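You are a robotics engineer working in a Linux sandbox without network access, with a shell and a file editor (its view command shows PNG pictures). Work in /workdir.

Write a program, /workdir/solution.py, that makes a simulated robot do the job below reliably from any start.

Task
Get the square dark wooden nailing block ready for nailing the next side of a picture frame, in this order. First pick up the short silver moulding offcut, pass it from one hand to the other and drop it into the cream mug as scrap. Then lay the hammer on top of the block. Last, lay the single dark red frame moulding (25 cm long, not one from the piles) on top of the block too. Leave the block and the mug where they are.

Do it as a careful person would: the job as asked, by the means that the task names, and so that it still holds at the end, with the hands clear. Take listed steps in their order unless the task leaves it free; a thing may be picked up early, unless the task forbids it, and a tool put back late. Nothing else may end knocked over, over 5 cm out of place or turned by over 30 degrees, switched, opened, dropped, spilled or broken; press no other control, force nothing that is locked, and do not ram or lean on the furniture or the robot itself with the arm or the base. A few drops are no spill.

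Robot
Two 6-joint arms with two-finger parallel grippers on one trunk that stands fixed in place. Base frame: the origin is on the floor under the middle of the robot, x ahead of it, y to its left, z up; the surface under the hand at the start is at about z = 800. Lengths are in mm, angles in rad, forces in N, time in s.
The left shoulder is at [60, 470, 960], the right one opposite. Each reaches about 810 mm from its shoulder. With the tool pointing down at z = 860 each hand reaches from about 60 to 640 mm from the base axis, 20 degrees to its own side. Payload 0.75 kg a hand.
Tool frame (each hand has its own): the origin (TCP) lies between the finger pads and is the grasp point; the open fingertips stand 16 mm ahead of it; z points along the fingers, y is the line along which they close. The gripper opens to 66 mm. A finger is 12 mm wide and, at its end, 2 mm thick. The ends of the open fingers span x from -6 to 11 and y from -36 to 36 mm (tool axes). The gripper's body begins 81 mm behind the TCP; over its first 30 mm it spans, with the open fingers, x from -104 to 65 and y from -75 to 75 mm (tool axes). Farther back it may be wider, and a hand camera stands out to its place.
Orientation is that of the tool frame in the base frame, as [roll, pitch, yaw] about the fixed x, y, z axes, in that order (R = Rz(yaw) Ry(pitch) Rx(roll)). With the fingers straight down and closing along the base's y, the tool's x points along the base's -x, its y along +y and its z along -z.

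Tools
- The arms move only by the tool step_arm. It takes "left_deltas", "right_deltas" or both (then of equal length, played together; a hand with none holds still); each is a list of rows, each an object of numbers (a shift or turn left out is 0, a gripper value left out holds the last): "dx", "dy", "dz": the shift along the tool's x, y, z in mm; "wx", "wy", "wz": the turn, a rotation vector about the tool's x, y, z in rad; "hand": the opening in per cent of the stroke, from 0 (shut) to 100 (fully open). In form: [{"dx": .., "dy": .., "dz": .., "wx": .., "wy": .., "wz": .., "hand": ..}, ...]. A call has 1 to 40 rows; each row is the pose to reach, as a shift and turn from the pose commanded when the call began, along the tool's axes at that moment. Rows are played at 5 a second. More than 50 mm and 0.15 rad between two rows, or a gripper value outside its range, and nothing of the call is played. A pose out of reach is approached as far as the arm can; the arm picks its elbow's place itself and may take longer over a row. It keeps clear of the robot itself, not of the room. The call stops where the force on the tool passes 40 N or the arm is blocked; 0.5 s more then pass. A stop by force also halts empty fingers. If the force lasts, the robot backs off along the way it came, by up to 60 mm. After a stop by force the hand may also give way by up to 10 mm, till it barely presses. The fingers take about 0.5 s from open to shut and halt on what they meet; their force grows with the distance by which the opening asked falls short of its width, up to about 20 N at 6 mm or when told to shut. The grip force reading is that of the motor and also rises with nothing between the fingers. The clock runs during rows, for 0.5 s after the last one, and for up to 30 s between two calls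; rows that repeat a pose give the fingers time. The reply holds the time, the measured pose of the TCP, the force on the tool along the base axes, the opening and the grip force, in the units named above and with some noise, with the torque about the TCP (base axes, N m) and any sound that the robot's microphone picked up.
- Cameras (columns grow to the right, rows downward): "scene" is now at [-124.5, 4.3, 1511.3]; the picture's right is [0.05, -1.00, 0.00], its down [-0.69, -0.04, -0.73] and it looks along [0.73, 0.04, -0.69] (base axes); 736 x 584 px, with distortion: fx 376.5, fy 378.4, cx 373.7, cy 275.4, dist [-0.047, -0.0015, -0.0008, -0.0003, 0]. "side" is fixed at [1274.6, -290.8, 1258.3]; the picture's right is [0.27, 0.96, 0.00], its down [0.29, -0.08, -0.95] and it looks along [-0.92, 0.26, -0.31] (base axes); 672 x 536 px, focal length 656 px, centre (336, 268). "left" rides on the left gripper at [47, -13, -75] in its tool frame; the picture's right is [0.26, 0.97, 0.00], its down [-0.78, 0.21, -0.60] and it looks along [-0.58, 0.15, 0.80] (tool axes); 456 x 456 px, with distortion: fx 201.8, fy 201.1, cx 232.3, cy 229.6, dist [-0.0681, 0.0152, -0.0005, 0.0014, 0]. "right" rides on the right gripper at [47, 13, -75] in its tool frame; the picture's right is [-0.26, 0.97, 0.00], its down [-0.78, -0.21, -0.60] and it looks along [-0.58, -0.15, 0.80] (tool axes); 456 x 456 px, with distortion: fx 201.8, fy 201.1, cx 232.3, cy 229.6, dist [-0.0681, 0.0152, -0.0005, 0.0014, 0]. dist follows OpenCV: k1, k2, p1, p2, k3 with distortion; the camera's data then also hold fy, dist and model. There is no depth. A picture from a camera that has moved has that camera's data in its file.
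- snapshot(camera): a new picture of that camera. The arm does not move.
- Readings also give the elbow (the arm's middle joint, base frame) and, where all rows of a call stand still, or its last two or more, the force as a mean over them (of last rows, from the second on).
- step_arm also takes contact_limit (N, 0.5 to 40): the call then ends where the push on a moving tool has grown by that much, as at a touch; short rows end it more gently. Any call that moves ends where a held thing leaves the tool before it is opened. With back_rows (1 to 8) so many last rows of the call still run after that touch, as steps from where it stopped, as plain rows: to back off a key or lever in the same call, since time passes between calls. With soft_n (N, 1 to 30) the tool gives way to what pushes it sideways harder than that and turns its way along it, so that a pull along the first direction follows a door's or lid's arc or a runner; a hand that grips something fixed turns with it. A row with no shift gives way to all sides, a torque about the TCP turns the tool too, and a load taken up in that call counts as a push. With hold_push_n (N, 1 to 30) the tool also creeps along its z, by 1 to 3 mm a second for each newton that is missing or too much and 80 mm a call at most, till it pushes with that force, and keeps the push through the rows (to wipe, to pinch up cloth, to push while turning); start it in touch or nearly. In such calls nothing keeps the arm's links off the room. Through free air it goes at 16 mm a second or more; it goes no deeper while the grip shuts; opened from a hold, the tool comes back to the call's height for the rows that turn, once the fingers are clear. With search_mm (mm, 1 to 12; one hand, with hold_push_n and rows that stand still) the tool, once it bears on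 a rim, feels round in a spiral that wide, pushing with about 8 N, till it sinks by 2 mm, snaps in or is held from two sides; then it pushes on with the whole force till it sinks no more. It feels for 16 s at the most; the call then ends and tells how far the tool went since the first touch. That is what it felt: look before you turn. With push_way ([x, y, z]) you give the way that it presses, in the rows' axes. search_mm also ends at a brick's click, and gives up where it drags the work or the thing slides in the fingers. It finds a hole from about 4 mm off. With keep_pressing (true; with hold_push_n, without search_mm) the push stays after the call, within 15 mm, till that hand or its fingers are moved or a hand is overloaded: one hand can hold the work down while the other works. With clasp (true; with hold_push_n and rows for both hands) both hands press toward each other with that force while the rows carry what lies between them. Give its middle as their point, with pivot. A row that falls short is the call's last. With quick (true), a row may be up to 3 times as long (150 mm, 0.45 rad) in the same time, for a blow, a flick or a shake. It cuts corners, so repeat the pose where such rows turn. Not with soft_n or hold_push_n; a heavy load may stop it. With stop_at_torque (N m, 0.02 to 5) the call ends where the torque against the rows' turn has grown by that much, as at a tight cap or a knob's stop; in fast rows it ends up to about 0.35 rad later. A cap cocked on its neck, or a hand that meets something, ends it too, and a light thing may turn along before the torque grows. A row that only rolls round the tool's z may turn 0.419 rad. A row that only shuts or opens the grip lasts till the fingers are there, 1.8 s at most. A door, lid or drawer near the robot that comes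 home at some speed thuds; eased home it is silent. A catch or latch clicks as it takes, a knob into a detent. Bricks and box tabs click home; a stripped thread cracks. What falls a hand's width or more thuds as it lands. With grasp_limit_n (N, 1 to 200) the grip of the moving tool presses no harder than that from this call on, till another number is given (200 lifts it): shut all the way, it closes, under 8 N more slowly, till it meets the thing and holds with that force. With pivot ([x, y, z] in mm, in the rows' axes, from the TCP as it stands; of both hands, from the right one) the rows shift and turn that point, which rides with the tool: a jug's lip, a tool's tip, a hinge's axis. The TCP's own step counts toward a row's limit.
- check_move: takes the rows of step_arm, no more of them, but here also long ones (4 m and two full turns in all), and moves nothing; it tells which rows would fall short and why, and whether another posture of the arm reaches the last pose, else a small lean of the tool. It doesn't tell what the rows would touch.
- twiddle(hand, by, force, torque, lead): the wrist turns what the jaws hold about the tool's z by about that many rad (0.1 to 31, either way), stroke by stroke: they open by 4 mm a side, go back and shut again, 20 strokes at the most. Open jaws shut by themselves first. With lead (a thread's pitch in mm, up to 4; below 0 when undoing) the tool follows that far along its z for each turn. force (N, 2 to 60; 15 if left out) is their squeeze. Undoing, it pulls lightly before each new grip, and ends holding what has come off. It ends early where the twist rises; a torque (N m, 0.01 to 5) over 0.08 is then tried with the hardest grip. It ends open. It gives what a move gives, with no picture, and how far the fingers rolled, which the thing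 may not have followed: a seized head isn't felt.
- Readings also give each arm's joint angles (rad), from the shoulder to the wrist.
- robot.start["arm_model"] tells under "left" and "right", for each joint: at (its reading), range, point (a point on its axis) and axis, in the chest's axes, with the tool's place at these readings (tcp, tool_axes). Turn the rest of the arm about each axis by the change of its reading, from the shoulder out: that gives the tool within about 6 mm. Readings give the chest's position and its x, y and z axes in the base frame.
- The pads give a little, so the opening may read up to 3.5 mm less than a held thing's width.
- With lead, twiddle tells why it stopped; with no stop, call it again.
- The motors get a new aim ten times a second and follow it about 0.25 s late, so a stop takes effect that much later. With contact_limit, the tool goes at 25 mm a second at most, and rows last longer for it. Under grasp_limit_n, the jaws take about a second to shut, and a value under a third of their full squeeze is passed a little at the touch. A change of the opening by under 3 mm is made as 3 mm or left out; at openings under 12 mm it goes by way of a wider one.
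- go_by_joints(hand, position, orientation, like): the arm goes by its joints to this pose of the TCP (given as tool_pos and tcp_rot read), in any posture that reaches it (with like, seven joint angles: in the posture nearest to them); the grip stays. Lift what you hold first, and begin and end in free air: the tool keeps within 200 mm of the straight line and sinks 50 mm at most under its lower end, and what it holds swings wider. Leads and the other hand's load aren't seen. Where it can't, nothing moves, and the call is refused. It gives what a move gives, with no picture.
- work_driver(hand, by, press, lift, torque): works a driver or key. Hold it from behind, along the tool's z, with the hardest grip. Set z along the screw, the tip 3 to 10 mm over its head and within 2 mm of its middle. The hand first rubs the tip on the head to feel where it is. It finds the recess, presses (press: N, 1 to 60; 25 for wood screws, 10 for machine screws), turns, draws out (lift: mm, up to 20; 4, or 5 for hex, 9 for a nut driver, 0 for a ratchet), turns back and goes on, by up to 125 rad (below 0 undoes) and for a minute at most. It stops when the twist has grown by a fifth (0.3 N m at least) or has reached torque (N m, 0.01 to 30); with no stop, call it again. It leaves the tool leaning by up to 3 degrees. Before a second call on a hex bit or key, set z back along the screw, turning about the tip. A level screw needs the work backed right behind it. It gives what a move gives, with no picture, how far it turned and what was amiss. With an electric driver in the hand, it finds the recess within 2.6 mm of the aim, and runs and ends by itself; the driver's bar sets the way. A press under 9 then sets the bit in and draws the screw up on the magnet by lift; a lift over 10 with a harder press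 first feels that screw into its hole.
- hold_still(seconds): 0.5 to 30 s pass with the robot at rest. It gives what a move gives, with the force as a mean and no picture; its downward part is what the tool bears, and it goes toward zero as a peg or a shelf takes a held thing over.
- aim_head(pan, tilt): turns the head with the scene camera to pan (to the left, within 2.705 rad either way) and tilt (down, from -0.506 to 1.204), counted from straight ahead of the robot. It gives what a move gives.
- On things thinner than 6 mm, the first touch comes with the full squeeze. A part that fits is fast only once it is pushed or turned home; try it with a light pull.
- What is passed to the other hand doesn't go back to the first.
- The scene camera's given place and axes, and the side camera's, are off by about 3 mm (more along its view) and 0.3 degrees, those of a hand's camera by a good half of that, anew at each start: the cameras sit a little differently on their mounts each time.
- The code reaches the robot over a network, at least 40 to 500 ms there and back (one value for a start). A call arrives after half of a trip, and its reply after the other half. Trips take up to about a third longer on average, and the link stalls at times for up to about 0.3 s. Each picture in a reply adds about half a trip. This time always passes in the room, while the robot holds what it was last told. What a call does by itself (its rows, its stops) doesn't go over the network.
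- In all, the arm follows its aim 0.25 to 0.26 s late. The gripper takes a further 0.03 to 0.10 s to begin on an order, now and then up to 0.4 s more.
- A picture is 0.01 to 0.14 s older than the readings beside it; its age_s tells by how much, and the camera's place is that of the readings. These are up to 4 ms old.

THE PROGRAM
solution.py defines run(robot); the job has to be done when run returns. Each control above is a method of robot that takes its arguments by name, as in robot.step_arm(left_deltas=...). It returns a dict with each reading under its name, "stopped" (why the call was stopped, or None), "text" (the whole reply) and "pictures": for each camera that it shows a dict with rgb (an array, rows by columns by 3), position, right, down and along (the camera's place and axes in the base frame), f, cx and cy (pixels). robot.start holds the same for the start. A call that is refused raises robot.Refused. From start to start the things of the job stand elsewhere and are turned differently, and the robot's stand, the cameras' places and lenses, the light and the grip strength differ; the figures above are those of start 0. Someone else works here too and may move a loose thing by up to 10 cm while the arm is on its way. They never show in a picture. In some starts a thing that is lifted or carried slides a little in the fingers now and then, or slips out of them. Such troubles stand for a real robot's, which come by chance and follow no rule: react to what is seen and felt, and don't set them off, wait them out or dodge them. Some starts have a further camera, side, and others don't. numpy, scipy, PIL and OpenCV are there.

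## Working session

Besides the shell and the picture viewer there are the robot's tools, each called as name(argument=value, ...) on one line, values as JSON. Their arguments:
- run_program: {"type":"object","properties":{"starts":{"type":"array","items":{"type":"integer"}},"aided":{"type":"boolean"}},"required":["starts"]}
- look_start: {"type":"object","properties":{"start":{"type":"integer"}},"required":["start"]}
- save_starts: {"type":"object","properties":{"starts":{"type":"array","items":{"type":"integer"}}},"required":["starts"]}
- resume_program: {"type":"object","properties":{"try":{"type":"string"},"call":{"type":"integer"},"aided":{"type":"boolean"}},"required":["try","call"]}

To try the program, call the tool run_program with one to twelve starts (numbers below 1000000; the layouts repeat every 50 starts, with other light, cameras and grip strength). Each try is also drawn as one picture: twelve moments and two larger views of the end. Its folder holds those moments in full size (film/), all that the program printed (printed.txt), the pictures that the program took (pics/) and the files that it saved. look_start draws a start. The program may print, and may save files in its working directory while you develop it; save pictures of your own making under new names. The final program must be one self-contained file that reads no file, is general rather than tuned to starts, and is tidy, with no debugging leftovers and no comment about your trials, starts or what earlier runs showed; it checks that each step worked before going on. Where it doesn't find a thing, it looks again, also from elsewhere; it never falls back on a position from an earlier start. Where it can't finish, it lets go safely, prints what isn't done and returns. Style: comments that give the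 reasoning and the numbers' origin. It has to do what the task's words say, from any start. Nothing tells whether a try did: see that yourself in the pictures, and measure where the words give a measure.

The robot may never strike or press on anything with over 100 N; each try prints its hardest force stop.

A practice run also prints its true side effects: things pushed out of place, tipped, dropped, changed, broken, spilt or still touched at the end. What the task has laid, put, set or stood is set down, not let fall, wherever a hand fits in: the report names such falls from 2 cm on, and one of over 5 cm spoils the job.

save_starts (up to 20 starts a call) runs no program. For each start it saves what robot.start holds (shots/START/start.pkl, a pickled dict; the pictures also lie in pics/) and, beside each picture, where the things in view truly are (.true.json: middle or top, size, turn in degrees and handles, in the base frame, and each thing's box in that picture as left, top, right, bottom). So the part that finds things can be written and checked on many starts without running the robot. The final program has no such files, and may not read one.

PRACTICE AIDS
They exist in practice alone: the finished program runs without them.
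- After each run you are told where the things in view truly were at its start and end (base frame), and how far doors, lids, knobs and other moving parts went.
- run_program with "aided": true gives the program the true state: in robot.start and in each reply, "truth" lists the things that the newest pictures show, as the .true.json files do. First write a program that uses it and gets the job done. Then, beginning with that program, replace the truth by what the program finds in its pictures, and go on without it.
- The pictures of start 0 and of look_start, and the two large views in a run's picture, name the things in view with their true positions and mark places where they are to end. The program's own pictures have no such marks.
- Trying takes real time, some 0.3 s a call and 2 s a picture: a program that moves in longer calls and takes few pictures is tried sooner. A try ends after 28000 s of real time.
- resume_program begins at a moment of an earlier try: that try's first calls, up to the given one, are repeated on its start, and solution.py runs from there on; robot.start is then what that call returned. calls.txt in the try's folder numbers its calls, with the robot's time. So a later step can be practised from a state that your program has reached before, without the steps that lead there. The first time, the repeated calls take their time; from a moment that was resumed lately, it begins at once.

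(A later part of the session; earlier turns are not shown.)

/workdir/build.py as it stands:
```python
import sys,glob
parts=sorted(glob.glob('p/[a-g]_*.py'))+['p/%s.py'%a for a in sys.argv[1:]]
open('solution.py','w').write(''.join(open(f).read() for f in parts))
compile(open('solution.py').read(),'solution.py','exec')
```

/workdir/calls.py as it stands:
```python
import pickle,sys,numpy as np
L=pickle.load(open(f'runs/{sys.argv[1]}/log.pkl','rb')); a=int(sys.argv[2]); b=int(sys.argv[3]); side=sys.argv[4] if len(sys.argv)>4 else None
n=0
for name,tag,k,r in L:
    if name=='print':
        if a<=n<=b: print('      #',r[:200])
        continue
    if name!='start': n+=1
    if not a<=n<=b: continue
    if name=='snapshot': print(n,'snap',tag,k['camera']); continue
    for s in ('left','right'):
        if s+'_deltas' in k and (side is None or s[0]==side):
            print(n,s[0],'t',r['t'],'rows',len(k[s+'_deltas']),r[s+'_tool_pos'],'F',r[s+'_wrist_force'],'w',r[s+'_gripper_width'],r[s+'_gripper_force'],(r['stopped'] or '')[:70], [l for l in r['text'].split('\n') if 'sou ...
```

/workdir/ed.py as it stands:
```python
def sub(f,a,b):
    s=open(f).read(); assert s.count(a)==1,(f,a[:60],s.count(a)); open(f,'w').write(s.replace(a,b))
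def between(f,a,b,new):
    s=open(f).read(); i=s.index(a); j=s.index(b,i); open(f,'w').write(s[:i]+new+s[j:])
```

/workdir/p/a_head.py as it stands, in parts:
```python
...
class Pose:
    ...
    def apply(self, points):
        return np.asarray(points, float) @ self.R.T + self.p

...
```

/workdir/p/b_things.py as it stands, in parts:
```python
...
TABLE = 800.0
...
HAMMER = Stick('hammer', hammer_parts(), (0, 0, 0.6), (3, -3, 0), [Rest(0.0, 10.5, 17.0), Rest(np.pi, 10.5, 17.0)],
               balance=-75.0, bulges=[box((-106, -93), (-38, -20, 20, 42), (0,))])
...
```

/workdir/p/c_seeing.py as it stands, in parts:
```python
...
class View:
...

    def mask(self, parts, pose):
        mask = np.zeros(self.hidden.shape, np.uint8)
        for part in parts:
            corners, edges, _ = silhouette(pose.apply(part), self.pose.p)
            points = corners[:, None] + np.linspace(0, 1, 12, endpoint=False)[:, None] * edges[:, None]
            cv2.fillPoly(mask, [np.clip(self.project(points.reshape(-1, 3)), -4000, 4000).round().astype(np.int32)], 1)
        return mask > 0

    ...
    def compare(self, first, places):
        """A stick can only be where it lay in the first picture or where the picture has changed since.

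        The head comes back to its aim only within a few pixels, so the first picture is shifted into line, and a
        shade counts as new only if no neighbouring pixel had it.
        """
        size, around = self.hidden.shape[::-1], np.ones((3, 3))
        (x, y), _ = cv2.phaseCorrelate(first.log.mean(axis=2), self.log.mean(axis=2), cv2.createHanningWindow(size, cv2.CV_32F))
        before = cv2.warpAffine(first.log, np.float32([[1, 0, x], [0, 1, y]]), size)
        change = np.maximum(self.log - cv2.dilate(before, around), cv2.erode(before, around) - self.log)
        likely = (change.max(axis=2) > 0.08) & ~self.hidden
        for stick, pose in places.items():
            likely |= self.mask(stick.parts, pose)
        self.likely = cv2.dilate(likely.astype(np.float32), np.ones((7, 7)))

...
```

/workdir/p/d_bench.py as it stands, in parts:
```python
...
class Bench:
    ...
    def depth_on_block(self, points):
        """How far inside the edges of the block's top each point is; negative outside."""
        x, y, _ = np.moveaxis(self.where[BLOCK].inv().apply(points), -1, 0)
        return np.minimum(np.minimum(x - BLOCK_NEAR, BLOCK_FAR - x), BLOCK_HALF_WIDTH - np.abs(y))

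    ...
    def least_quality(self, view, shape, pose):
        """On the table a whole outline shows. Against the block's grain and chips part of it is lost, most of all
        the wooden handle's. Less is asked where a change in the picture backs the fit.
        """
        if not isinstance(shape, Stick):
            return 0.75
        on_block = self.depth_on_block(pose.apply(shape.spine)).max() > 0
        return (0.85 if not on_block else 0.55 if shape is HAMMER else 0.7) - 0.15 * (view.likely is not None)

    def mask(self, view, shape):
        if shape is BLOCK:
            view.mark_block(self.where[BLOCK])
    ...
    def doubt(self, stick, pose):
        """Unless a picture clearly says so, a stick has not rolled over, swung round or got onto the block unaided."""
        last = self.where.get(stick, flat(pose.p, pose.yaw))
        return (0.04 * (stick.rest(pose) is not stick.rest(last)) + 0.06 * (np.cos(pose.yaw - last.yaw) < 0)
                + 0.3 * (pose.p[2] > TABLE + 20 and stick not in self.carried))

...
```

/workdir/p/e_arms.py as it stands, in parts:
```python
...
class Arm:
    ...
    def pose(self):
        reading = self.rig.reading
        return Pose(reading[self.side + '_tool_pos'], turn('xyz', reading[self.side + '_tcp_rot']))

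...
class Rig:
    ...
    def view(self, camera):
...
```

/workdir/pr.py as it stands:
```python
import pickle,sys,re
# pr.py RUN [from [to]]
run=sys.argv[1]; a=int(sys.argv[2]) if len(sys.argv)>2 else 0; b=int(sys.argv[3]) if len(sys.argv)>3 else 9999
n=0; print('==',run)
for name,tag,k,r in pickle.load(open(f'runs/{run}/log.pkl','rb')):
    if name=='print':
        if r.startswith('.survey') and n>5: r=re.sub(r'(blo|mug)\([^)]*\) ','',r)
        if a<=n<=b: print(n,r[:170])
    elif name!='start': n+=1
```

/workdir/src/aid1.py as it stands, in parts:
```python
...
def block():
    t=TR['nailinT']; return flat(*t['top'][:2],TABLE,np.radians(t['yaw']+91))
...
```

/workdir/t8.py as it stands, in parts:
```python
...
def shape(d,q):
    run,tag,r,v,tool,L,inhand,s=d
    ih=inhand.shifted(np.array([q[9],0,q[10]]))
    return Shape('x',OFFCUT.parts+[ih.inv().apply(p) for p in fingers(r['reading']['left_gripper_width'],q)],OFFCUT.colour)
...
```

View /workdir/v/m.png

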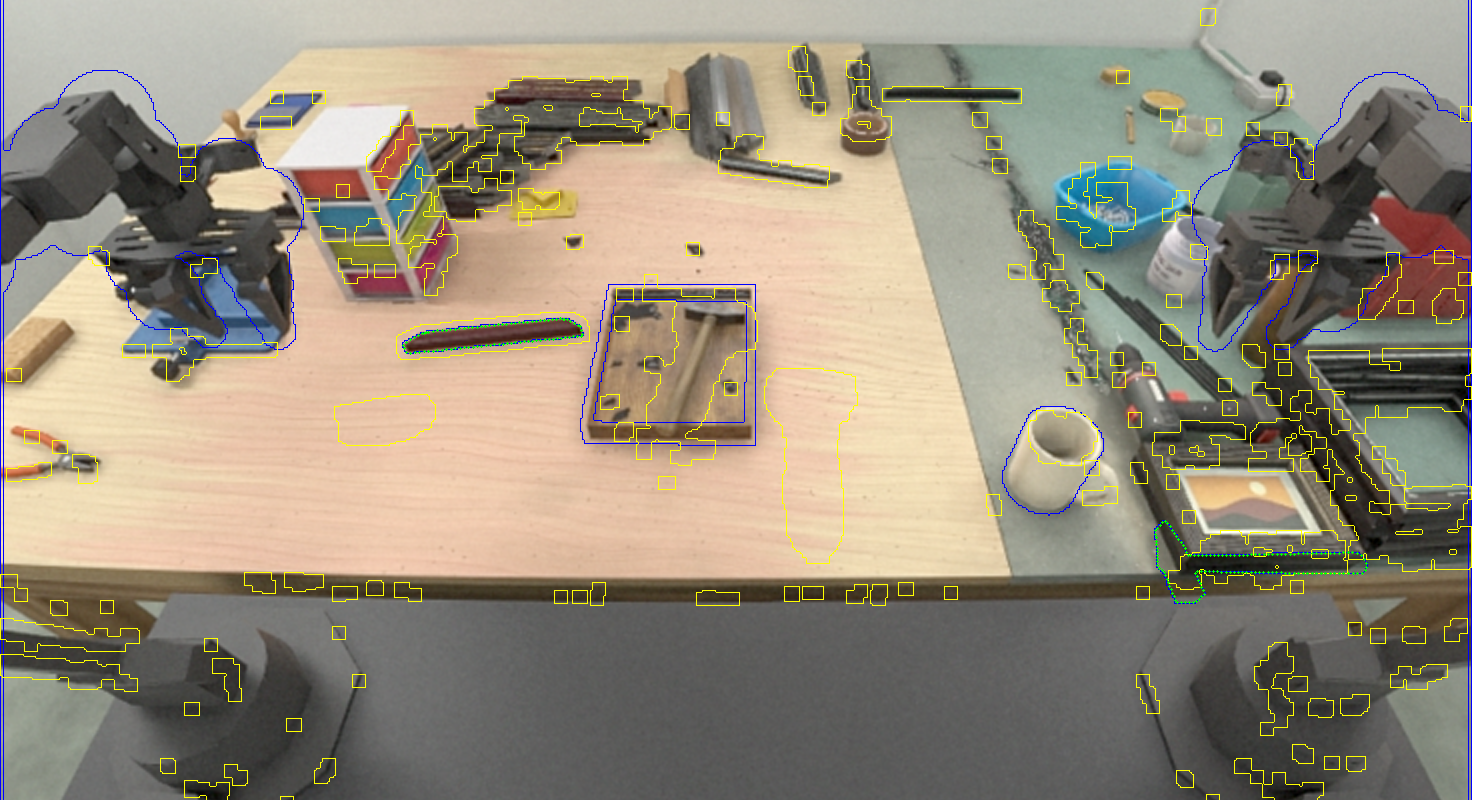

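```bash
cd /workdir && python - <<'E'
from ed import *
sub('p/c_seeing.py',"self.hidden.shape[::-1], np.ones((3, 3))","self.hidden.shape[::-1], np.ones((5, 5))")
between('p/d_bench.py','        """On the table a whole outline','    def mask(','''        """On the table a whole outline shows. Against the block's grain and chips part of it is lost, most of all
        the wooden handle's; there less is asked if a change in the picture backs the fit.
        """
        if not isinstance(shape, Stick):
            return 0.75
        if self.depth_on_block(pose.apply(shape.spine)).max() < 0:
            return 0.82
        return (0.55 if shape is HAMMER else 0.7) - 0.15 * (view.likely is not None)

''')
sub('p/d_bench.py','''        """Unless a picture clearly says so, a stick has not rolled over, swung round or got onto the block unaided."""''',
'''        """Unless a picture clearly says so, a stick has not rolled over, swung round, gone far or climbed the block."""''')
sub('p/d_bench.py','''                + 0.3 * (pose.p[2] > TABLE + 20 and stick not in self.carried))''','''                + 0.2 * (np.linalg.norm(pose.p - last.p) > 200)
                + 0.3 * (pose.p[2] > TABLE + 20 and stick not in self.carried))''')
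E
python u3.py '00[78]*' 0 | grep -v -E "^\S+ [0-9]+ ham \[ *-?[0-9]{1,2}\. +-?[0-9]\. +-?[0-9]\.\] y-?[0-9] r(0|180) q\S+ [0-9.]+s$"; python build.py z_dev
```

```text
007_start0 78 ham [ 7. -4.  0.] y1 r180 q0.92/0.8 red [3. 5. 0.] y0 r0 q0.93/1.0 1.8s
007_start5 107 ham [ 7. -2.  0.] y3 r0 q0.77/0.8 red [-21.  -7.   6.] y-180 r90 q0.96/0.8 2.1s
008_start0 107 ham [10.  2. -4.] y-1 r0 q0.92/0.8 red [8. 4. 0.] y0 r0 q0.85/0.8 2.1s
008_start15 159 ham [-20.  -1.   0.] y4 r0 q0.58/0.8 red [38.  4.  0.] y0 r0 q0.94/0.7 2.3s
008_start15 173 ham [-21.   0.   0.] y4 r0 q0.56/0.8 red [25.  4.  0.] y0 r0 q0.98/0.7 2.4s
008_start15 187 ham [-20.  -0.   0.] y4 r0 q0.60/0.8 red [39.  4.  0.] y0 r0 q0.93/0.7 2.4s
008_start15 212 ham [-20.  -0.   0.] y4 r0 q0.58/0.8 red [25.  4.  0.] y0 r0 q0.99/0.6 2.5s
008_start15 226 ham [-20.  -1.   0.] y4 r0 q0.57/0.8 red [25.  4.  0.] y0 r0 q0.98/0.6 2.4s
008_start15 237 ham [-20.  -0.   0.] y4 r0 q0.56/0.8 red [25.  4.  0.] y0 r0 q0.97/0.6 2.3s
008_start37 117 ham [13.  7. -4.] y-2 r0 q0.86/0.8 red [-20.  -2.   6.] y-0 r90 q0.99/0.8 2.2s
```

run_program(starts=[3,8,15,17], aided=true)

```text
start 3: the program ran to its end; ended at 457 s after 262 calls; force stops 6, the hardest at 59 N; side effects: none; picture: runs/009_start3/film.png
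truly, at the start (base frame, mm): silver moulding offcut middle [390.0, 416.0, 809.0], turned 159.0 degrees; mug middle [352.0, -217.0, 847.0], turned -159.0 degrees; hammer middle [653.0, -238.0, 810.0], turned -78.0 degrees; nailing block top [522.0, 50.0, 830.0], turned -91.0 degrees; twenty-five centimetre red frame moulding middle [397.0, 239.0, 809.0], turned 13.0 degrees; nailing block middle [530.0, 50.0, 818.0], turned -90.0 degrees
truly, at the end (base frame, mm): silver moulding offcut middle [358.0, -222.0, 854.0], turned 55.0 degrees; mug middle [352.0, -217.0, 847.0], turned -159.0 degrees; hammer middle [536.0, 38.0, 844.0], turned 15.0 degrees; nailing block top [521.0, 55.0, 830.0], turned -92.0 degrees; twenty-five centimetre red frame moulding middle [373.0, 309.0, 815.0], turned 26.0 degrees; drill speed switch middle [423.0, -537.0, 826.0], slid to 0.0 (shut 0.0, open 10.0); cordless drill middle [423.0, -610.0, 825.0], turned -3.0 degrees; charcoal picture frame middle [294.0, -624.0, 827.0], turned -92.0 degrees; drill trigger middle [448.0, -607.0, 825.0], slid to -0.0 (shut 0.0, open 8.0); black picture frame middle [292.0, -622.0, 809.0], turned -90.0 degrees; drill clutch ring middle [487.0, -568.0, 825.0], turned to -0.0 degrees (shut 0.0, open 288.0); drill chuck middle [520.0, -570.0, 824.0], turned to -0.0 degrees (shut 0.0, open 360.0); rear battery catch middle [386.0, -699.0, 826.0], turned to -0.0 degrees (shut 0.0, open 10.0); drill battery middle [414.0, -699.0, 825.0], turned -3.0 degrees; black spacer strip middle [566.0, -670.0, 803.0], turned -161.0 degrees; black spacer strip middle [582.0, -655.0, 803.0], turned -161.0 degrees
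truly, parts that move: drill speed switch slides from 0 (shut) to 10 (open) mm: 0 at the start, 0 to 0 on the way, 0 at the end; drill trigger slides from 0 (shut) to 8 (open) mm: -0 at the start, -0 to -0 on the way, -0 at the end; drill clutch ring turns from 0 (shut) to 288 (open) degrees: -0 at the start, -0 to -0 on the way, -0 at the end; drill chuck turns from 0 (shut) to 360 (open) degrees: -0 at the start, -0 to -0 on the way, -0 at the end; rear battery catch turns from 0 (shut) to 10 (open) degrees: -0 at the start, -0 to -0 on the way, -0 at the end; blue mini drawer slides from 0 (shut) to 88 (open) mm: -0 at the start, -0 to -0 on the way, -0 at the end; red mini drawer slides from 0 (shut) to 88 (open) mm: 0 at the start, 0 to 0 on the way, 0 at the end; front clamp screw turns from 0 (shut) to 1440 (open) degrees: 0 at the start, 0 to 0 on the way, 0 at the end
[73] pulled hammer
[124] !! pick ['stops so far: 1, the hardest at 59 N', 'stopped in row 1 (left hand): the force on the tool passed its limit at 59 N (the readings are from after the ']
[124] Setback: the fingers did not close on the red moulding as planned.
[146] !! pick ['stops so far: 2, the hardest at 59 N', 'stopped in row 1 (left hand): the force on the tool passed its limit at 48 N (the readings are from after the ']
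[146] Setback: the fingers did not close on the red moulding as planned.
[166] !! pick ['stops so far: 3, the hardest at 59 N', 'stopped in row 1 (left hand): the force on the tool passed its limit at 59 N (the readings are from after the ']
[166] Setback: the fingers did not close on the red moulding as planned.
[184] !! pick ['stops so far: 4, the hardest at 59 N', 'stopped in row 1 (left hand): the force on the tool passed its limit at 51 N (the readings are from after the ']
[218] !! pick ['stops so far: 5, the hardest at 59 N', 'stopped in row 1 (left hand): the force on the tool passed its limit at 53 N (the readings are from after the ']
[219] !! pick ['stops so far: 5, the hardest at 59 N', 'stopped in row 8 (left hand): the held thing left the tool; the commanded pose is now the measured one']
[219] Setback: stopped in row 8 (left hand): the held thing left the tool; the commanded pose is now the measured one.
[245] !! pick ['stops so far: 6, the hardest at 59 N', 'stopped in row 1 (left hand): the force on the tool passed its limit at 53 N (the readings are from after the ']
[262] Done.
[262] t 456.6 cpu 48

start 8: the program ran to its end; ended at 194 s after 124 calls; force stops 0; side effects: none; picture: runs/009_start8/film.png
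truly, at the start (base frame, mm): silver moulding offcut middle [423.0, 401.0, 809.0], turned 53.0 degrees; mug middle [273.0, -244.0, 847.0], turned -40.0 degrees; hammer middle [704.0, -155.0, 810.0], turned -8.0 degrees; nailing block top [522.0, 50.0, 830.0], turned -91.0 degrees; twenty-five centimetre red frame moulding middle [557.0, 289.0, 809.0], turned 68.0 degrees; nailing block middle [530.0, 50.0, 818.0], turned -90.0 degrees
truly, at the end (base frame, mm): silver moulding offcut middle [266.0, -225.0, 837.0], turned 49.0 degrees; mug middle [273.0, -244.0, 847.0], turned -40.0 degrees; hammer middle [570.0, 21.0, 844.0], turned 11.0 degrees; nailing block top [522.0, 51.0, 830.0], turned -91.0 degrees; twenty-five centimetre red frame moulding middle [471.0, 100.0, 839.0], turned -4.0 degrees; drill speed switch middle [423.0, -537.0, 826.0], slid to 0.0 (shut 0.0, open 10.0); cordless drill middle [423.0, -610.0, 825.0], turned -3.0 degrees; charcoal picture frame middle [294.0, -624.0, 827.0], turned -92.0 degrees; drill trigger middle [448.0, -607.0, 825.0], slid to -0.0 (shut 0.0, open 8.0); black picture frame middle [292.0, -622.0, 809.0], turned -90.0 degrees; drill clutch ring middle [487.0, -568.0, 825.0], turned to -0.0 degrees (shut 0.0, open 288.0); drill chuck middle [520.0, -570.0, 824.0], turned to -0.0 degrees (shut 0.0, open 360.0); rear battery catch middle [386.0, -699.0, 826.0], turned to -0.0 degrees (shut 0.0, open 10.0); drill battery middle [414.0, -699.0, 825.0], turned -3.0 degrees; black spacer strip middle [566.0, -670.0, 803.0], turned -161.0 degrees; black spacer strip middle [582.0, -655.0, 803.0], turned -161.0 degrees
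truly, parts that move: drill speed switch slides from 0 (shut) to 10 (open) mm: 0 at the start, 0 to 0 on the way, 0 at the end; drill trigger slides from 0 (shut) to 8 (open) mm: -0 at the start, -0 to -0 on the way, -0 at the end; drill clutch ring turns from 0 (shut) to 288 (open) degrees: -0 at the start, -0 to -0 on the way, -0 at the end; drill chuck turns from 0 (shut) to 360 (open) degrees: -0 at the start, -0 to -0 on the way, -0 at the end; rear battery catch turns from 0 (shut) to 10 (open) degrees: -0 at the start, -0 to -0 on the way, -0 at the end; blue mini drawer slides from 0 (shut) to 88 (open) mm: -0 at the start, -0 to -0 on the way, -0 at the end; red mini drawer slides from 0 (shut) to 88 (open) mm: 0 at the start, 0 to 0 on the way, 0 at the end; green mini drawer slides from 0 (shut) to 88 (open) mm: -0 at the start, -0 to -0 on the way, -0 at the end
[124] Done.
[124] t 193.6 cpu 23

start 15: the program ran to its end; ended at 313 s after 184 calls; force stops 0; side effects: none; picture: runs/009_start15/film.png
truly, at the start (base frame, mm): silver moulding offcut middle [276.0, 420.0, 809.0], turned -159.0 degrees; mug middle [314.0, -361.0, 847.0], turned -73.0 degrees; hammer middle [653.0, -170.0, 810.0], turned -84.0 degrees; nailing block top [522.0, 100.0, 830.0], turned -91.0 degrees; twenty-five centimetre red frame moulding middle [393.0, 372.0, 809.0], turned -77.0 degrees; nailing block middle [530.0, 100.0, 818.0], turned -90.0 degrees
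truly, at the end (base frame, mm): silver moulding offcut middle [299.0, -344.0, 837.0], turned 11.0 degrees; mug middle [314.0, -361.0, 847.0], turned -73.0 degrees; hammer middle [500.0, 83.0, 840.0], turned 169.0 degrees; nailing block top [524.0, 97.0, 830.0], turned -91.0 degrees; twenty-five centimetre red frame moulding middle [493.0, 169.0, 839.0], turned -1.0 degrees; drill speed switch middle [423.0, -487.0, 826.0], slid to 0.0 (shut 0.0, open 10.0); charcoal picture frame middle [294.0, -574.0, 827.0], turned -92.0 degrees; cordless drill middle [423.0, -560.0, 825.0], turned -3.0 degrees; black picture frame middle [292.0, -572.0, 809.0], turned -90.0 degrees; drill trigger middle [448.0, -558.0, 825.0], slid to -0.0 (shut 0.0, open 8.0); drill clutch ring middle [487.0, -518.0, 825.0], turned to -0.0 degrees (shut 0.0, open 288.0); rear battery catch middle [385.0, -649.0, 826.0], turned to -0.0 degrees (shut 0.0, open 10.0); drill chuck middle [520.0, -520.0, 824.0], turned to -0.0 degrees (shut 0.0, open 360.0); drill battery middle [414.0, -649.0, 825.0], turned -3.0 degrees; black spacer strip middle [566.0, -621.0, 803.0], turned -161.0 degrees; bronze water bottle middle [555.0, -742.0, 919.0], turned -90.0 degrees
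truly, parts that move: drill speed switch slides from 0 (shut) to 10 (open) mm: 0 at the start, 0 to 0 on the way, 0 at the end; drill trigger slides from 0 (shut) to 8 (open) mm: -0 at the start, -0 to -0 on the way, -0 at the end; drill clutch ring turns from 0 (shut) to 288 (open) degrees: -0 at the start, -0 to -0 on the way, -0 at the end; rear battery catch turns from 0 (shut) to 10 (open) degrees: -0 at the start, -0 to -0 on the way, -0 at the end; drill chuck turns from 0 (shut) to 360 (open) degrees: -0 at the start, -0 to -0 on the way, -0 at the end; front clamp screw turns from 0 (shut) to 1440 (open) degrees: 0 at the start, 0 to 0 on the way, 0 at the end; red mini drawer slides from 0 (shut) to 88 (open) mm: 0 at the start, 0 to 0 on the way, 0 at the end; green mini drawer slides from 0 (shut) to 88 (open) mm: -0 at the start, -0 to -0 on the way, -0 at the end
[7] Setback: the silver offcut has been moved.
[79] pulled hammer
[88] !! pull_closer ['right hand out of reach, approached as far as the arm can: row 27 (row 27: joint 2 at its end (1 is at the sho']
[89] !! pull_closer ['right hand out of reach, approached as far as the arm can: row 1 (row 1: joint 2 at its end (1 is at the shoul']
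[89] Setback: the right arm fell short.
[90] Setback: the right arm fell short.
[121] Setback: the right arm fell short.
[184] Done.
[184] t 312.8 cpu 38

start 17: the program ran to its end; ended at 248 s after 156 calls; force stops 1, the hardest at 45 N; side effects: none; picture: runs/009_start17/film.png
truly, at the start (base frame, mm): silver moulding offcut middle [431.0, 476.0, 809.0], turned 103.0 degrees; mug middle [325.0, -361.0, 847.0], turned -136.0 degrees; hammer middle [385.0, -82.0, 810.0], turned 178.0 degrees; nailing block top [522.0, 100.0, 830.0], turned -91.0 degrees; twenty-five centimetre red frame moulding middle [590.0, 368.0, 809.0], turned -82.0 degrees; nailing block middle [530.0, 100.0, 818.0], turned -90.0 degrees
truly, at the end (base frame, mm): silver moulding offcut middle [328.0, -351.0, 838.0], turned 12.0 degrees; mug middle [325.0, -361.0, 847.0], turned -136.0 degrees; hammer middle [503.0, 72.0, 840.0], turned 167.0 degrees; nailing block top [522.0, 101.0, 830.0], turned -91.0 degrees; twenty-five centimetre red frame moulding middle [485.0, 145.0, 839.0], turned -5.0 degrees; drill speed switch middle [423.0, -487.0, 826.0], slid to 0.0 (shut 0.0, open 10.0); charcoal picture frame middle [294.0, -574.0, 827.0], turned -92.0 degrees; cordless drill middle [423.0, -560.0, 825.0], turned -3.0 degrees; black picture frame middle [292.0, -572.0, 809.0], turned -90.0 degrees; drill trigger middle [448.0, -557.0, 825.0], slid to -0.0 (shut 0.0, open 8.0); drill clutch ring middle [487.0, -518.0, 825.0], turned to -0.0 degrees (shut 0.0, open 288.0); rear battery catch middle [386.0, -649.0, 826.0], turned to -0.0 degrees (shut 0.0, open 10.0); drill chuck middle [520.0, -520.0, 824.0], turned to -0.0 degrees (shut 0.0,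 open 360.0); drill battery middle [414.0, -649.0, 825.0], turned -3.0 degrees; black spacer strip middle [566.0, -620.0, 803.0], turned -161.0 degrees; bronze water bottle middle [555.0, -742.0, 919.0], turned -90.0 degrees
truly, parts that move: drill speed switch slides from 0 (shut) to 10 (open) mm: 0 at the start, 0 to 0 on the way, 0 at the end; drill trigger slides from 0 (shut) to 8 (open) mm: -0 at the start, -0 to -0 on the way, -0 at the end; drill clutch ring turns from 0 (shut) to 288 (open) degrees: -0 at the start, -0 to -0 on the way, -0 at the end; rear battery catch turns from 0 (shut) to 10 (open) degrees: -0 at the start, -0 to -0 on the way, -0 at the end; drill chuck turns from 0 (shut) to 360 (open) degrees: -0 at the start, -0 to -0 on the way, -0 at the end; blue mini drawer slides from 0 (shut) to 88 (open) mm: -0 at the start, -0 to -0 on the way, -0 at the end; red mini drawer slides from 0 (shut) to 88 (open) mm: 0 at the start, 0 to 0 on the way, 0 at the end; green mini drawer slides from 0 (shut) to 88 (open) mm: -0 at the start, -0 to -0 on the way, -0 at the end
[14] !! pick ['stopped in row 8 (left hand): the held thing left the tool; the commanded pose is now the measured one']
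[14] Setback: the silver offcut slipped in the left hand.
[29] !! pick ['stops so far: 1, the hardest at 45 N', 'stopped in row 1 (left hand): the force on the tool passed its limit at 45 N (the readings are from after the ']
[29] Setback: the fingers did not close on the silver offcut as planned.
[156] Done.
[156] t 248.4 cpu 29
```

```bash
cd /workdir && python pr.py 009_start3 40 | cut -c1-150 | grep -v "^[0-9]* !!" | head -90; python calls.py 009_start3 116 125 l | cut -c1-130
```

```text
== 009_start3
43 .mug True mug(-6 7 0 y0 r0|t0) sil(-9 -1 -1 y-135 r-22|t92) q0.98/0.7
45 .mug True mug(-8 7 0 y0 r0|t0) sil(-9 -1 -1 y-148 r-29|t92) q1.00/0.7
55 .sink False left -3 xy [0. 1.] Fz 6.4
61 .survey ham(-0 4 0 y-1 r0|t0) red(9 3 0 y-0 r0|t0) q1.00/1.0 q1.00/1.0 q1.00/1.0 q0.96/1.0 mug True
63 .look ham(-13 5 0 y-2 r0|t0) q0.97/0.6
65 .look ham(-11 6 0 y-3 r0|t0) q0.93/0.4
69 .sink True left 29 xy [-0.  0.] Fz 11.6
73 pulled hammer
77 .survey ham(-1 3 -0 y-0 r0|t0) red(9 3 0 y-0 r0|t0) q1.00/1.0 q1.00/1.0 q1.00/1.0 q0.95/1.0 mug True
79 .look ham(-7 -4 -0 y0 r0|t0) q0.95/0.9
81 .look ham(-3 -4 -0 y-1 r0|t0) q0.93/1.0
85 .look ham(-1 -4 -0 y-0 r0|t0) q0.90/1.0
90 .sink True left 17 xy [3. 0.] Fz 14.1
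94 .lifted right w1 p20 r0 ham(-0 -3 -3 y-0 r0|t1) w 17.0
98 .carried ham(-3 -3 1 y0 r0|t3) w 17.0
103 .sink True left 20 xy [4. 4.] Fz 13.6
109 .survey ham(-27 2 -4 y-3 r0|t2) red(9 3 0 y-0 r0|t0) q0.99/1.0 q1.00/1.0 q1.00/1.0 q0.89/0.7 mug True
111 .look red(4 7 0 y-3 r0|t0) q1.00/0.8
113 .look red(18 5 0 y-2 r0|t0) q1.00/0.7
115 .look red(18 4 0 y-2 r0|t0) q1.00/0.6
117 .look red(7 5 0 y-3 r0|t0) q0.99/0.6
123 .sink True left 21 xy [ 2. -1.] Fz 23.1
124 .pick setback []
124 Setback: the fingers did not close on the red moulding as planned.
128 .survey ham(23 -1 -4 y-2 r0|t2) red(11 3 0 y-0 r0|t0) q0.99/1.0 q1.00/1.0 q1.00/1.0 q0.85/0.9 mug True
130 .look red(6 7 0 y-2 r0|t0) q1.00/0.8
132 .look red(7 5 0 y-2 r0|t0) q1.00/0.7
134 .look red(25 4 0 y-2 r0|t0) q1.00/0.7
139 .look red(21 4 0 y-2 r0|t0) q1.00/0.6
145 .sink True left 21 xy [ 2. -2.] Fz 19.4
146 .pick setback []
146 Setback: the fingers did not close on the red moulding as planned.
150 .survey ham(23 -1 -4 y-2 r0|t2) red(8 4 0 y1 r0|t0) q0.99/1.0 q1.00/1.0 q1.00/1.0 q0.85/0.9 mug True
152 .look red(6 8 0 y-2 r0|t0) q1.00/0.8
154 .look red(6 5 0 y-2 r0|t0) q1.00/0.7
156 .look red(22 4 0 y-2 r0|t0) q1.00/0.7
159 .look red(15 5 0 y-2 r0|t0) q1.00/0.6
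165 .sink True left 21 xy [ 2. -2.] Fz 19.1
166 .pick setback []
166 Setback: the fingers did not close on the red moulding as planned.
170 .survey ham(23 -1 -4 y-2 r0|t2) red(10 3 0 y-0 r0|t0) q0.99/1.0 q1.00/1.0 q1.00/1.0 q0.85/0.9 mug True
172 .look red(6 7 0 y-3 r0|t0) q1.00/0.8
174 .look red(7 5 0 y-3 r0|t0) q1.00/0.7
176 .look red(25 3 0 y-2 r0|t0) q1.00/0.7
179 .look red(14 5 0 y-3 r0|t0) q1.00/0.6
183 .sink True left 21 xy [ 2. -1.] Fz 14.6
187 .lifted left w1 p5 r0 red(16 -3 82 y-2 r0|t0) w 30.1
189 .carried red(44 -206 97 y-18 r-0|t0) w 30.1
194 .sink True left 20 xy [-0. -1.] Fz 14.6
200 .survey ham(-29 -0 -4 y-2 r0|t2) red(8 3 0 y0 r0|t0) q0.99/1.0 q1.00/1.0 q1.00/1.0 q0.90/0.7 mug True
202 .look red(6 7 0 y-2 r0|t0) q1.00/0.8
204 .look red(7 5 0 y-2 r0|t0) q1.00/0.7
209 .look red(21 3 0 y-2 r0|t0) q1.00/0.7
212 .look red(15 4 0 y-2 r0|t0) q1.00/0.6
217 .sink True left 22 xy [ 3. -2.] Fz 12.4
219 .pick setback []
219 Setback: stopped in row 8 (left hand): the held thing left the tool; the commanded pose is now the measured one.
225 .sink True left 34 xy [ 2. -3.] Fz 21.5
230 .survey ham(-28 -0 -4 y-2 r0|t2) red(10 5 0 y2 r90|t90) q0.99/1.0 q1.00/1.0 q0.96/1.0 q0.92/0.7 mug True
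232 .look red(-17 17 -6 y-2 r0|t90) q0.88/0.7
234 .look red(7 5 0 y-2 r90|t90) q0.98/0.8
237 .look red(18 5 0 y-3 r90|t90) q1.00/0.7
239 .look red(-2 7 0 y-2 r90|t90) q0.86/0.6
244 .sink True left 21 xy [ 2. -3.] Fz 15.3
248 .lifted left w1 p10 r0 red(5 -3 70 y-4 r1|t90) w 33.3
250 .carried red(19 -238 92 y-21 r-1|t90) w 33.3
255 .sink True left 20 xy [ 1. -2.] Fz 12.9
261 .survey ham(12 1 -4 y-0 r180|t2) red(32 -306 30 y-11 r90|t90) q0.99/1.0 q1.00/1.0 q0.87/0.8 q0.80/0.5 mug True
262 Done.
262 t 456.6 cpu 48
116 l t 221.1 rows 3 [415.2, 247.4, 824.2] F [2.0, -2.9, 5.7] w 57.8 0.1  []
117 snap look_at_stick left
      # .look red(7 5 0 y-3 r0|t0) q0.99/0.6
118 l t 222.9 rows 2 [408.3, 249.5, 818.0] F [15.7, -7.2, 1.5] w 57.6 0.1  []
119 l t 224.2 rows 2 [402.1, 246.3, 817.7] F [12.8, -7.4, -6.7] w 57.8 0.0  []
120 l t 225.4 rows 2 [402.0, 245.8, 824.0] F [7.5, -4.4, -7.6] w 57.8 0.0  []
121 l t 226.8 rows 3 [408.2, 243.4, 824.8] F [3.0, -2.7, 3.6] w 57.8 0.0  []
122 l t 228.2 rows 3 [407.3, 245.2, 818.5] F [-7.7, 3.0, 9.0] w 57.8 0.0  []
123 l t 229.4 rows 2 [407.6, 245.1, 818.4] F [-11.4, 6.4, 23.1] w 58.2 1.3  []
      # .sink True left 21 xy [ 2. -1.] Fz 23.1
124 l t 230.5 rows 2 [407.4, 252.4, 818.1] F [1.7, -2.7, -0.1] w 46.2 0.0 stopped in row 1 (left hand): the force on the tool pass
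      # !! pick ['stops so far: 1, the hardest at 59 N', 'stopped in row 1 (left hand): the force on the tool passed its limit at 
      # .pick setback []
      # Setback: the fingers did not close on the red moulding as planned.
125 l t 233.7 rows 12 [405.0, 254.7, 953.4] F [-0.2, -0.2, -9.8] w 46.2 0.1  []
```

```bash
cd /workdir && python calls.py 009_start15 82 92 r | cut -c1-200; python calls.py 009_start15 116 122 r | cut -c1-160;  python calls.py 009_start17 8 30 l | cut -c1-130
```

```text
83 snap survey scene
      # .survey blo(5 3 0 y1 r0|tNone) mug(6 4 -0 y0 r0|t0) ham(-2 3 -0 y-1 r0|t0) red(0 6 0 y-0 r0|t0) q0.90/1.0 q1.00/1.0 q1.00/1.0 q0.95/1.0 mug True
84 r t 150.9 rows 25 [577.5, -267.2, 960.8] F [-23.6, -3.8, -3.3] w 46.0 0.2  []
85 snap look_at_stick right
      # .look ham(17 -5 -0 y4 r0|t0) q0.90/0.5
86 r t 153.6 rows 9 [577.9, -277.8, 880.6] F [-10.0, -1.1, 2.9] w 46.0 0.1  []
87 snap look_at_stick right
      # .look ham(24 -8 -0 y4 r180|t0) q0.84/0.5
88 r t 159.8 rows 37 [589.0, -293.1, 882.8] F [8.5, -4.0, 18.3] w 46.0 0.0  []
      # !! pull_closer ['right hand out of reach, approached as far as the arm can: row 27 (row 27: joint 2 at its end (1 is at the sho']
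89 r t 160.7 rows 14 [588.9, -293.3, 883.3] F [17.8, -4.6, 18.1] w 46.0 0.0  []
      # !! pull_closer ['right hand out of reach, approached as far as the arm can: row 1 (row 1: joint 2 at its end (1 is at the shoul']
      # .pull_closer setback ['q0.84/0.5']
      # Setback: the right arm fell short.
90 r t 162.7 rows 7 [583.4, -282.9, 910.3] F [21.4, -1.6, -10.8] w 46.0 0.1  []
      # .survey setback []
      # Setback: the right arm fell short.
91 r t 164.2 rows 5 [583.5, -282.8, 965.9] F [26.0, -2.0, -8.3] w 46.0 0.0  []
92 r t 169.7 rows 24 [328.8, -470.3, 1088.1] F [11.8, -1.3, 3.3] w 65.7 0.1  []
116 r t 205.4 rows 3 [512.8, 59.8, 855.5] F [0.7, 2.3, 3.0] w 17.5 24.4  []
117 r t 206.6 rows 3 [513.3, 60.4, 849.1] F [-2.2, 0.1, 6.3] w 17.5 23.8  []
118 r t 207.6 rows 2 [514.1, 61.2, 849.0] F [-18.1, -24.2, 8.7] w 17.5 23.6  []
119 r t 208.6 rows 2 [514.4, 61.6, 848.9] F [-6.7, -10.2, 12.2] w 17.5 24.1  []
      # .sink True left 21 xy [2. 2.] Fz 12.2
120 r t 209.8 rows 2 [511.1, 65.6, 849.5] F [-8.0, -9.3, 10.7] w 34.6 0.1  []
121 r t 211.8 rows 7 [506.9, 54.1, 860.9] F [0.1, -0.2, -9.1] w 35.3 0.0  []
      # Setback: the right arm fell short.
122 r t 214.2 rows 9 [496.7, 39.0, 970.8] F [12.9, 19.9, -1.3] w 35.3 0.0  []
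8 l t 23.4 rows 5 [423.8, 491.7, 840.7] F [0.6, 0.7, 5.7] w 58.1 0.1  []
9 snap look_at_stick left
      # .look sil(2 4 0 y-2 r0|t0) q1.00/1.0
10 l t 24.9 rows 3 [423.9, 487.1, 823.5] F [1.9, 0.2, 7.3] w 58.1 0.0  []
11 snap look_at_stick left
      # .look sil(0 4 0 y-2 r0|t0) q1.00/1.0
12 l t 26.2 rows 2 [425.7, 486.1, 816.5] F [3.3, 1.9, 16.8] w 58.5 1.9  []
      # .sink True left 20 xy [1. 1.] Fz 16.8
13 l t 28.0 rows 2 [421.9, 484.8, 815.9] F [-3.2, 1.6, 20.9] w 29.3 32.9  []
14 l t 30.6 rows 10 [418.0, 484.2, 875.2] F [-1.2, 0.3, 1.6] w 0.0 26.1 stopped in row 8 (left hand): the held thing left the tool
      # !! pick ['stopped in row 8 (left hand): the held thing left the tool; the commanded pose is now the measured one']
      # .pick setback []
      # Setback: the silver offcut slipped in the left hand.
15 l t 31.8 rows 2 [418.0, 484.2, 875.2] F [-0.9, -0.2, -0.5] w 18.0 0.0  []
16 l t 34.0 rows 8 [417.1, 483.9, 954.5] F [2.2, -0.5, -8.1] w 18.0 0.0  []
17 l t 38.6 rows 20 [328.5, 470.1, 1081.0] F [2.7, 1.1, -6.7] w 65.8 0.0  []
19 snap survey scene
      # .survey blo(-1 -2 0 y1 r0|tNone) mug(-0 -4 -0 y-0 r0|t0) sil(0 2 0 y-4 r0|t0) ham(1 4 0 y-1 r0|t0) red(2 0 0 y0 r0|t0) q0.
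20 l t 46.6 rows 18 [412.2, 487.0, 966.6] F [-10.8, -1.8, -0.8] w 57.9 0.1  []
21 snap look_at_stick left
      # .look sil(16 3 0 y-0 r0|t0) q0.98/1.0
22 l t 49.3 rows 9 [410.9, 502.4, 884.2] F [1.6, -1.2, 6.3] w 57.9 0.1  []
23 snap look_at_stick left
      # .look sil(6 5 0 y-1 r0|t0) q0.99/1.0
24 l t 51.2 rows 5 [408.9, 493.6, 840.6] F [1.4, 1.1, 5.6] w 57.9 0.1  []
25 snap look_at_stick left
      # .look sil(2 4 0 y-2 r0|t0) q1.00/1.0
26 l t 52.7 rows 3 [408.9, 488.8, 823.5] F [2.7, 0.7, 6.0] w 57.9 0.1  []
27 snap look_at_stick left
      # .look sil(0 5 0 y-2 r0|t0) q0.99/1.0
28 l t 54.0 rows 2 [410.5, 487.9, 816.7] F [0.3, 1.3, 16.9] w 58.3 0.9  []
      # .sink True left 21 xy [0. 1.] Fz 16.9
29 l t 55.0 rows 2 [408.5, 486.6, 816.2] F [6.1, 2.5, 2.8] w 36.1 3.5 stopped in row 1 (left hand): the force on the tool passed i
      # !! pick ['stops so far: 1, the hardest at 45 N', 'stopped in row 1 (left hand): the force on the tool passed its limit at 
      # .pick setback []
      # Setback: the fingers did not close on the silver offcut as planned.
30 l t 58.0 rows 12 [406.3, 485.7, 954.7] F [3.1, 0.5, -8.1] w 30.4 0.0  []
```

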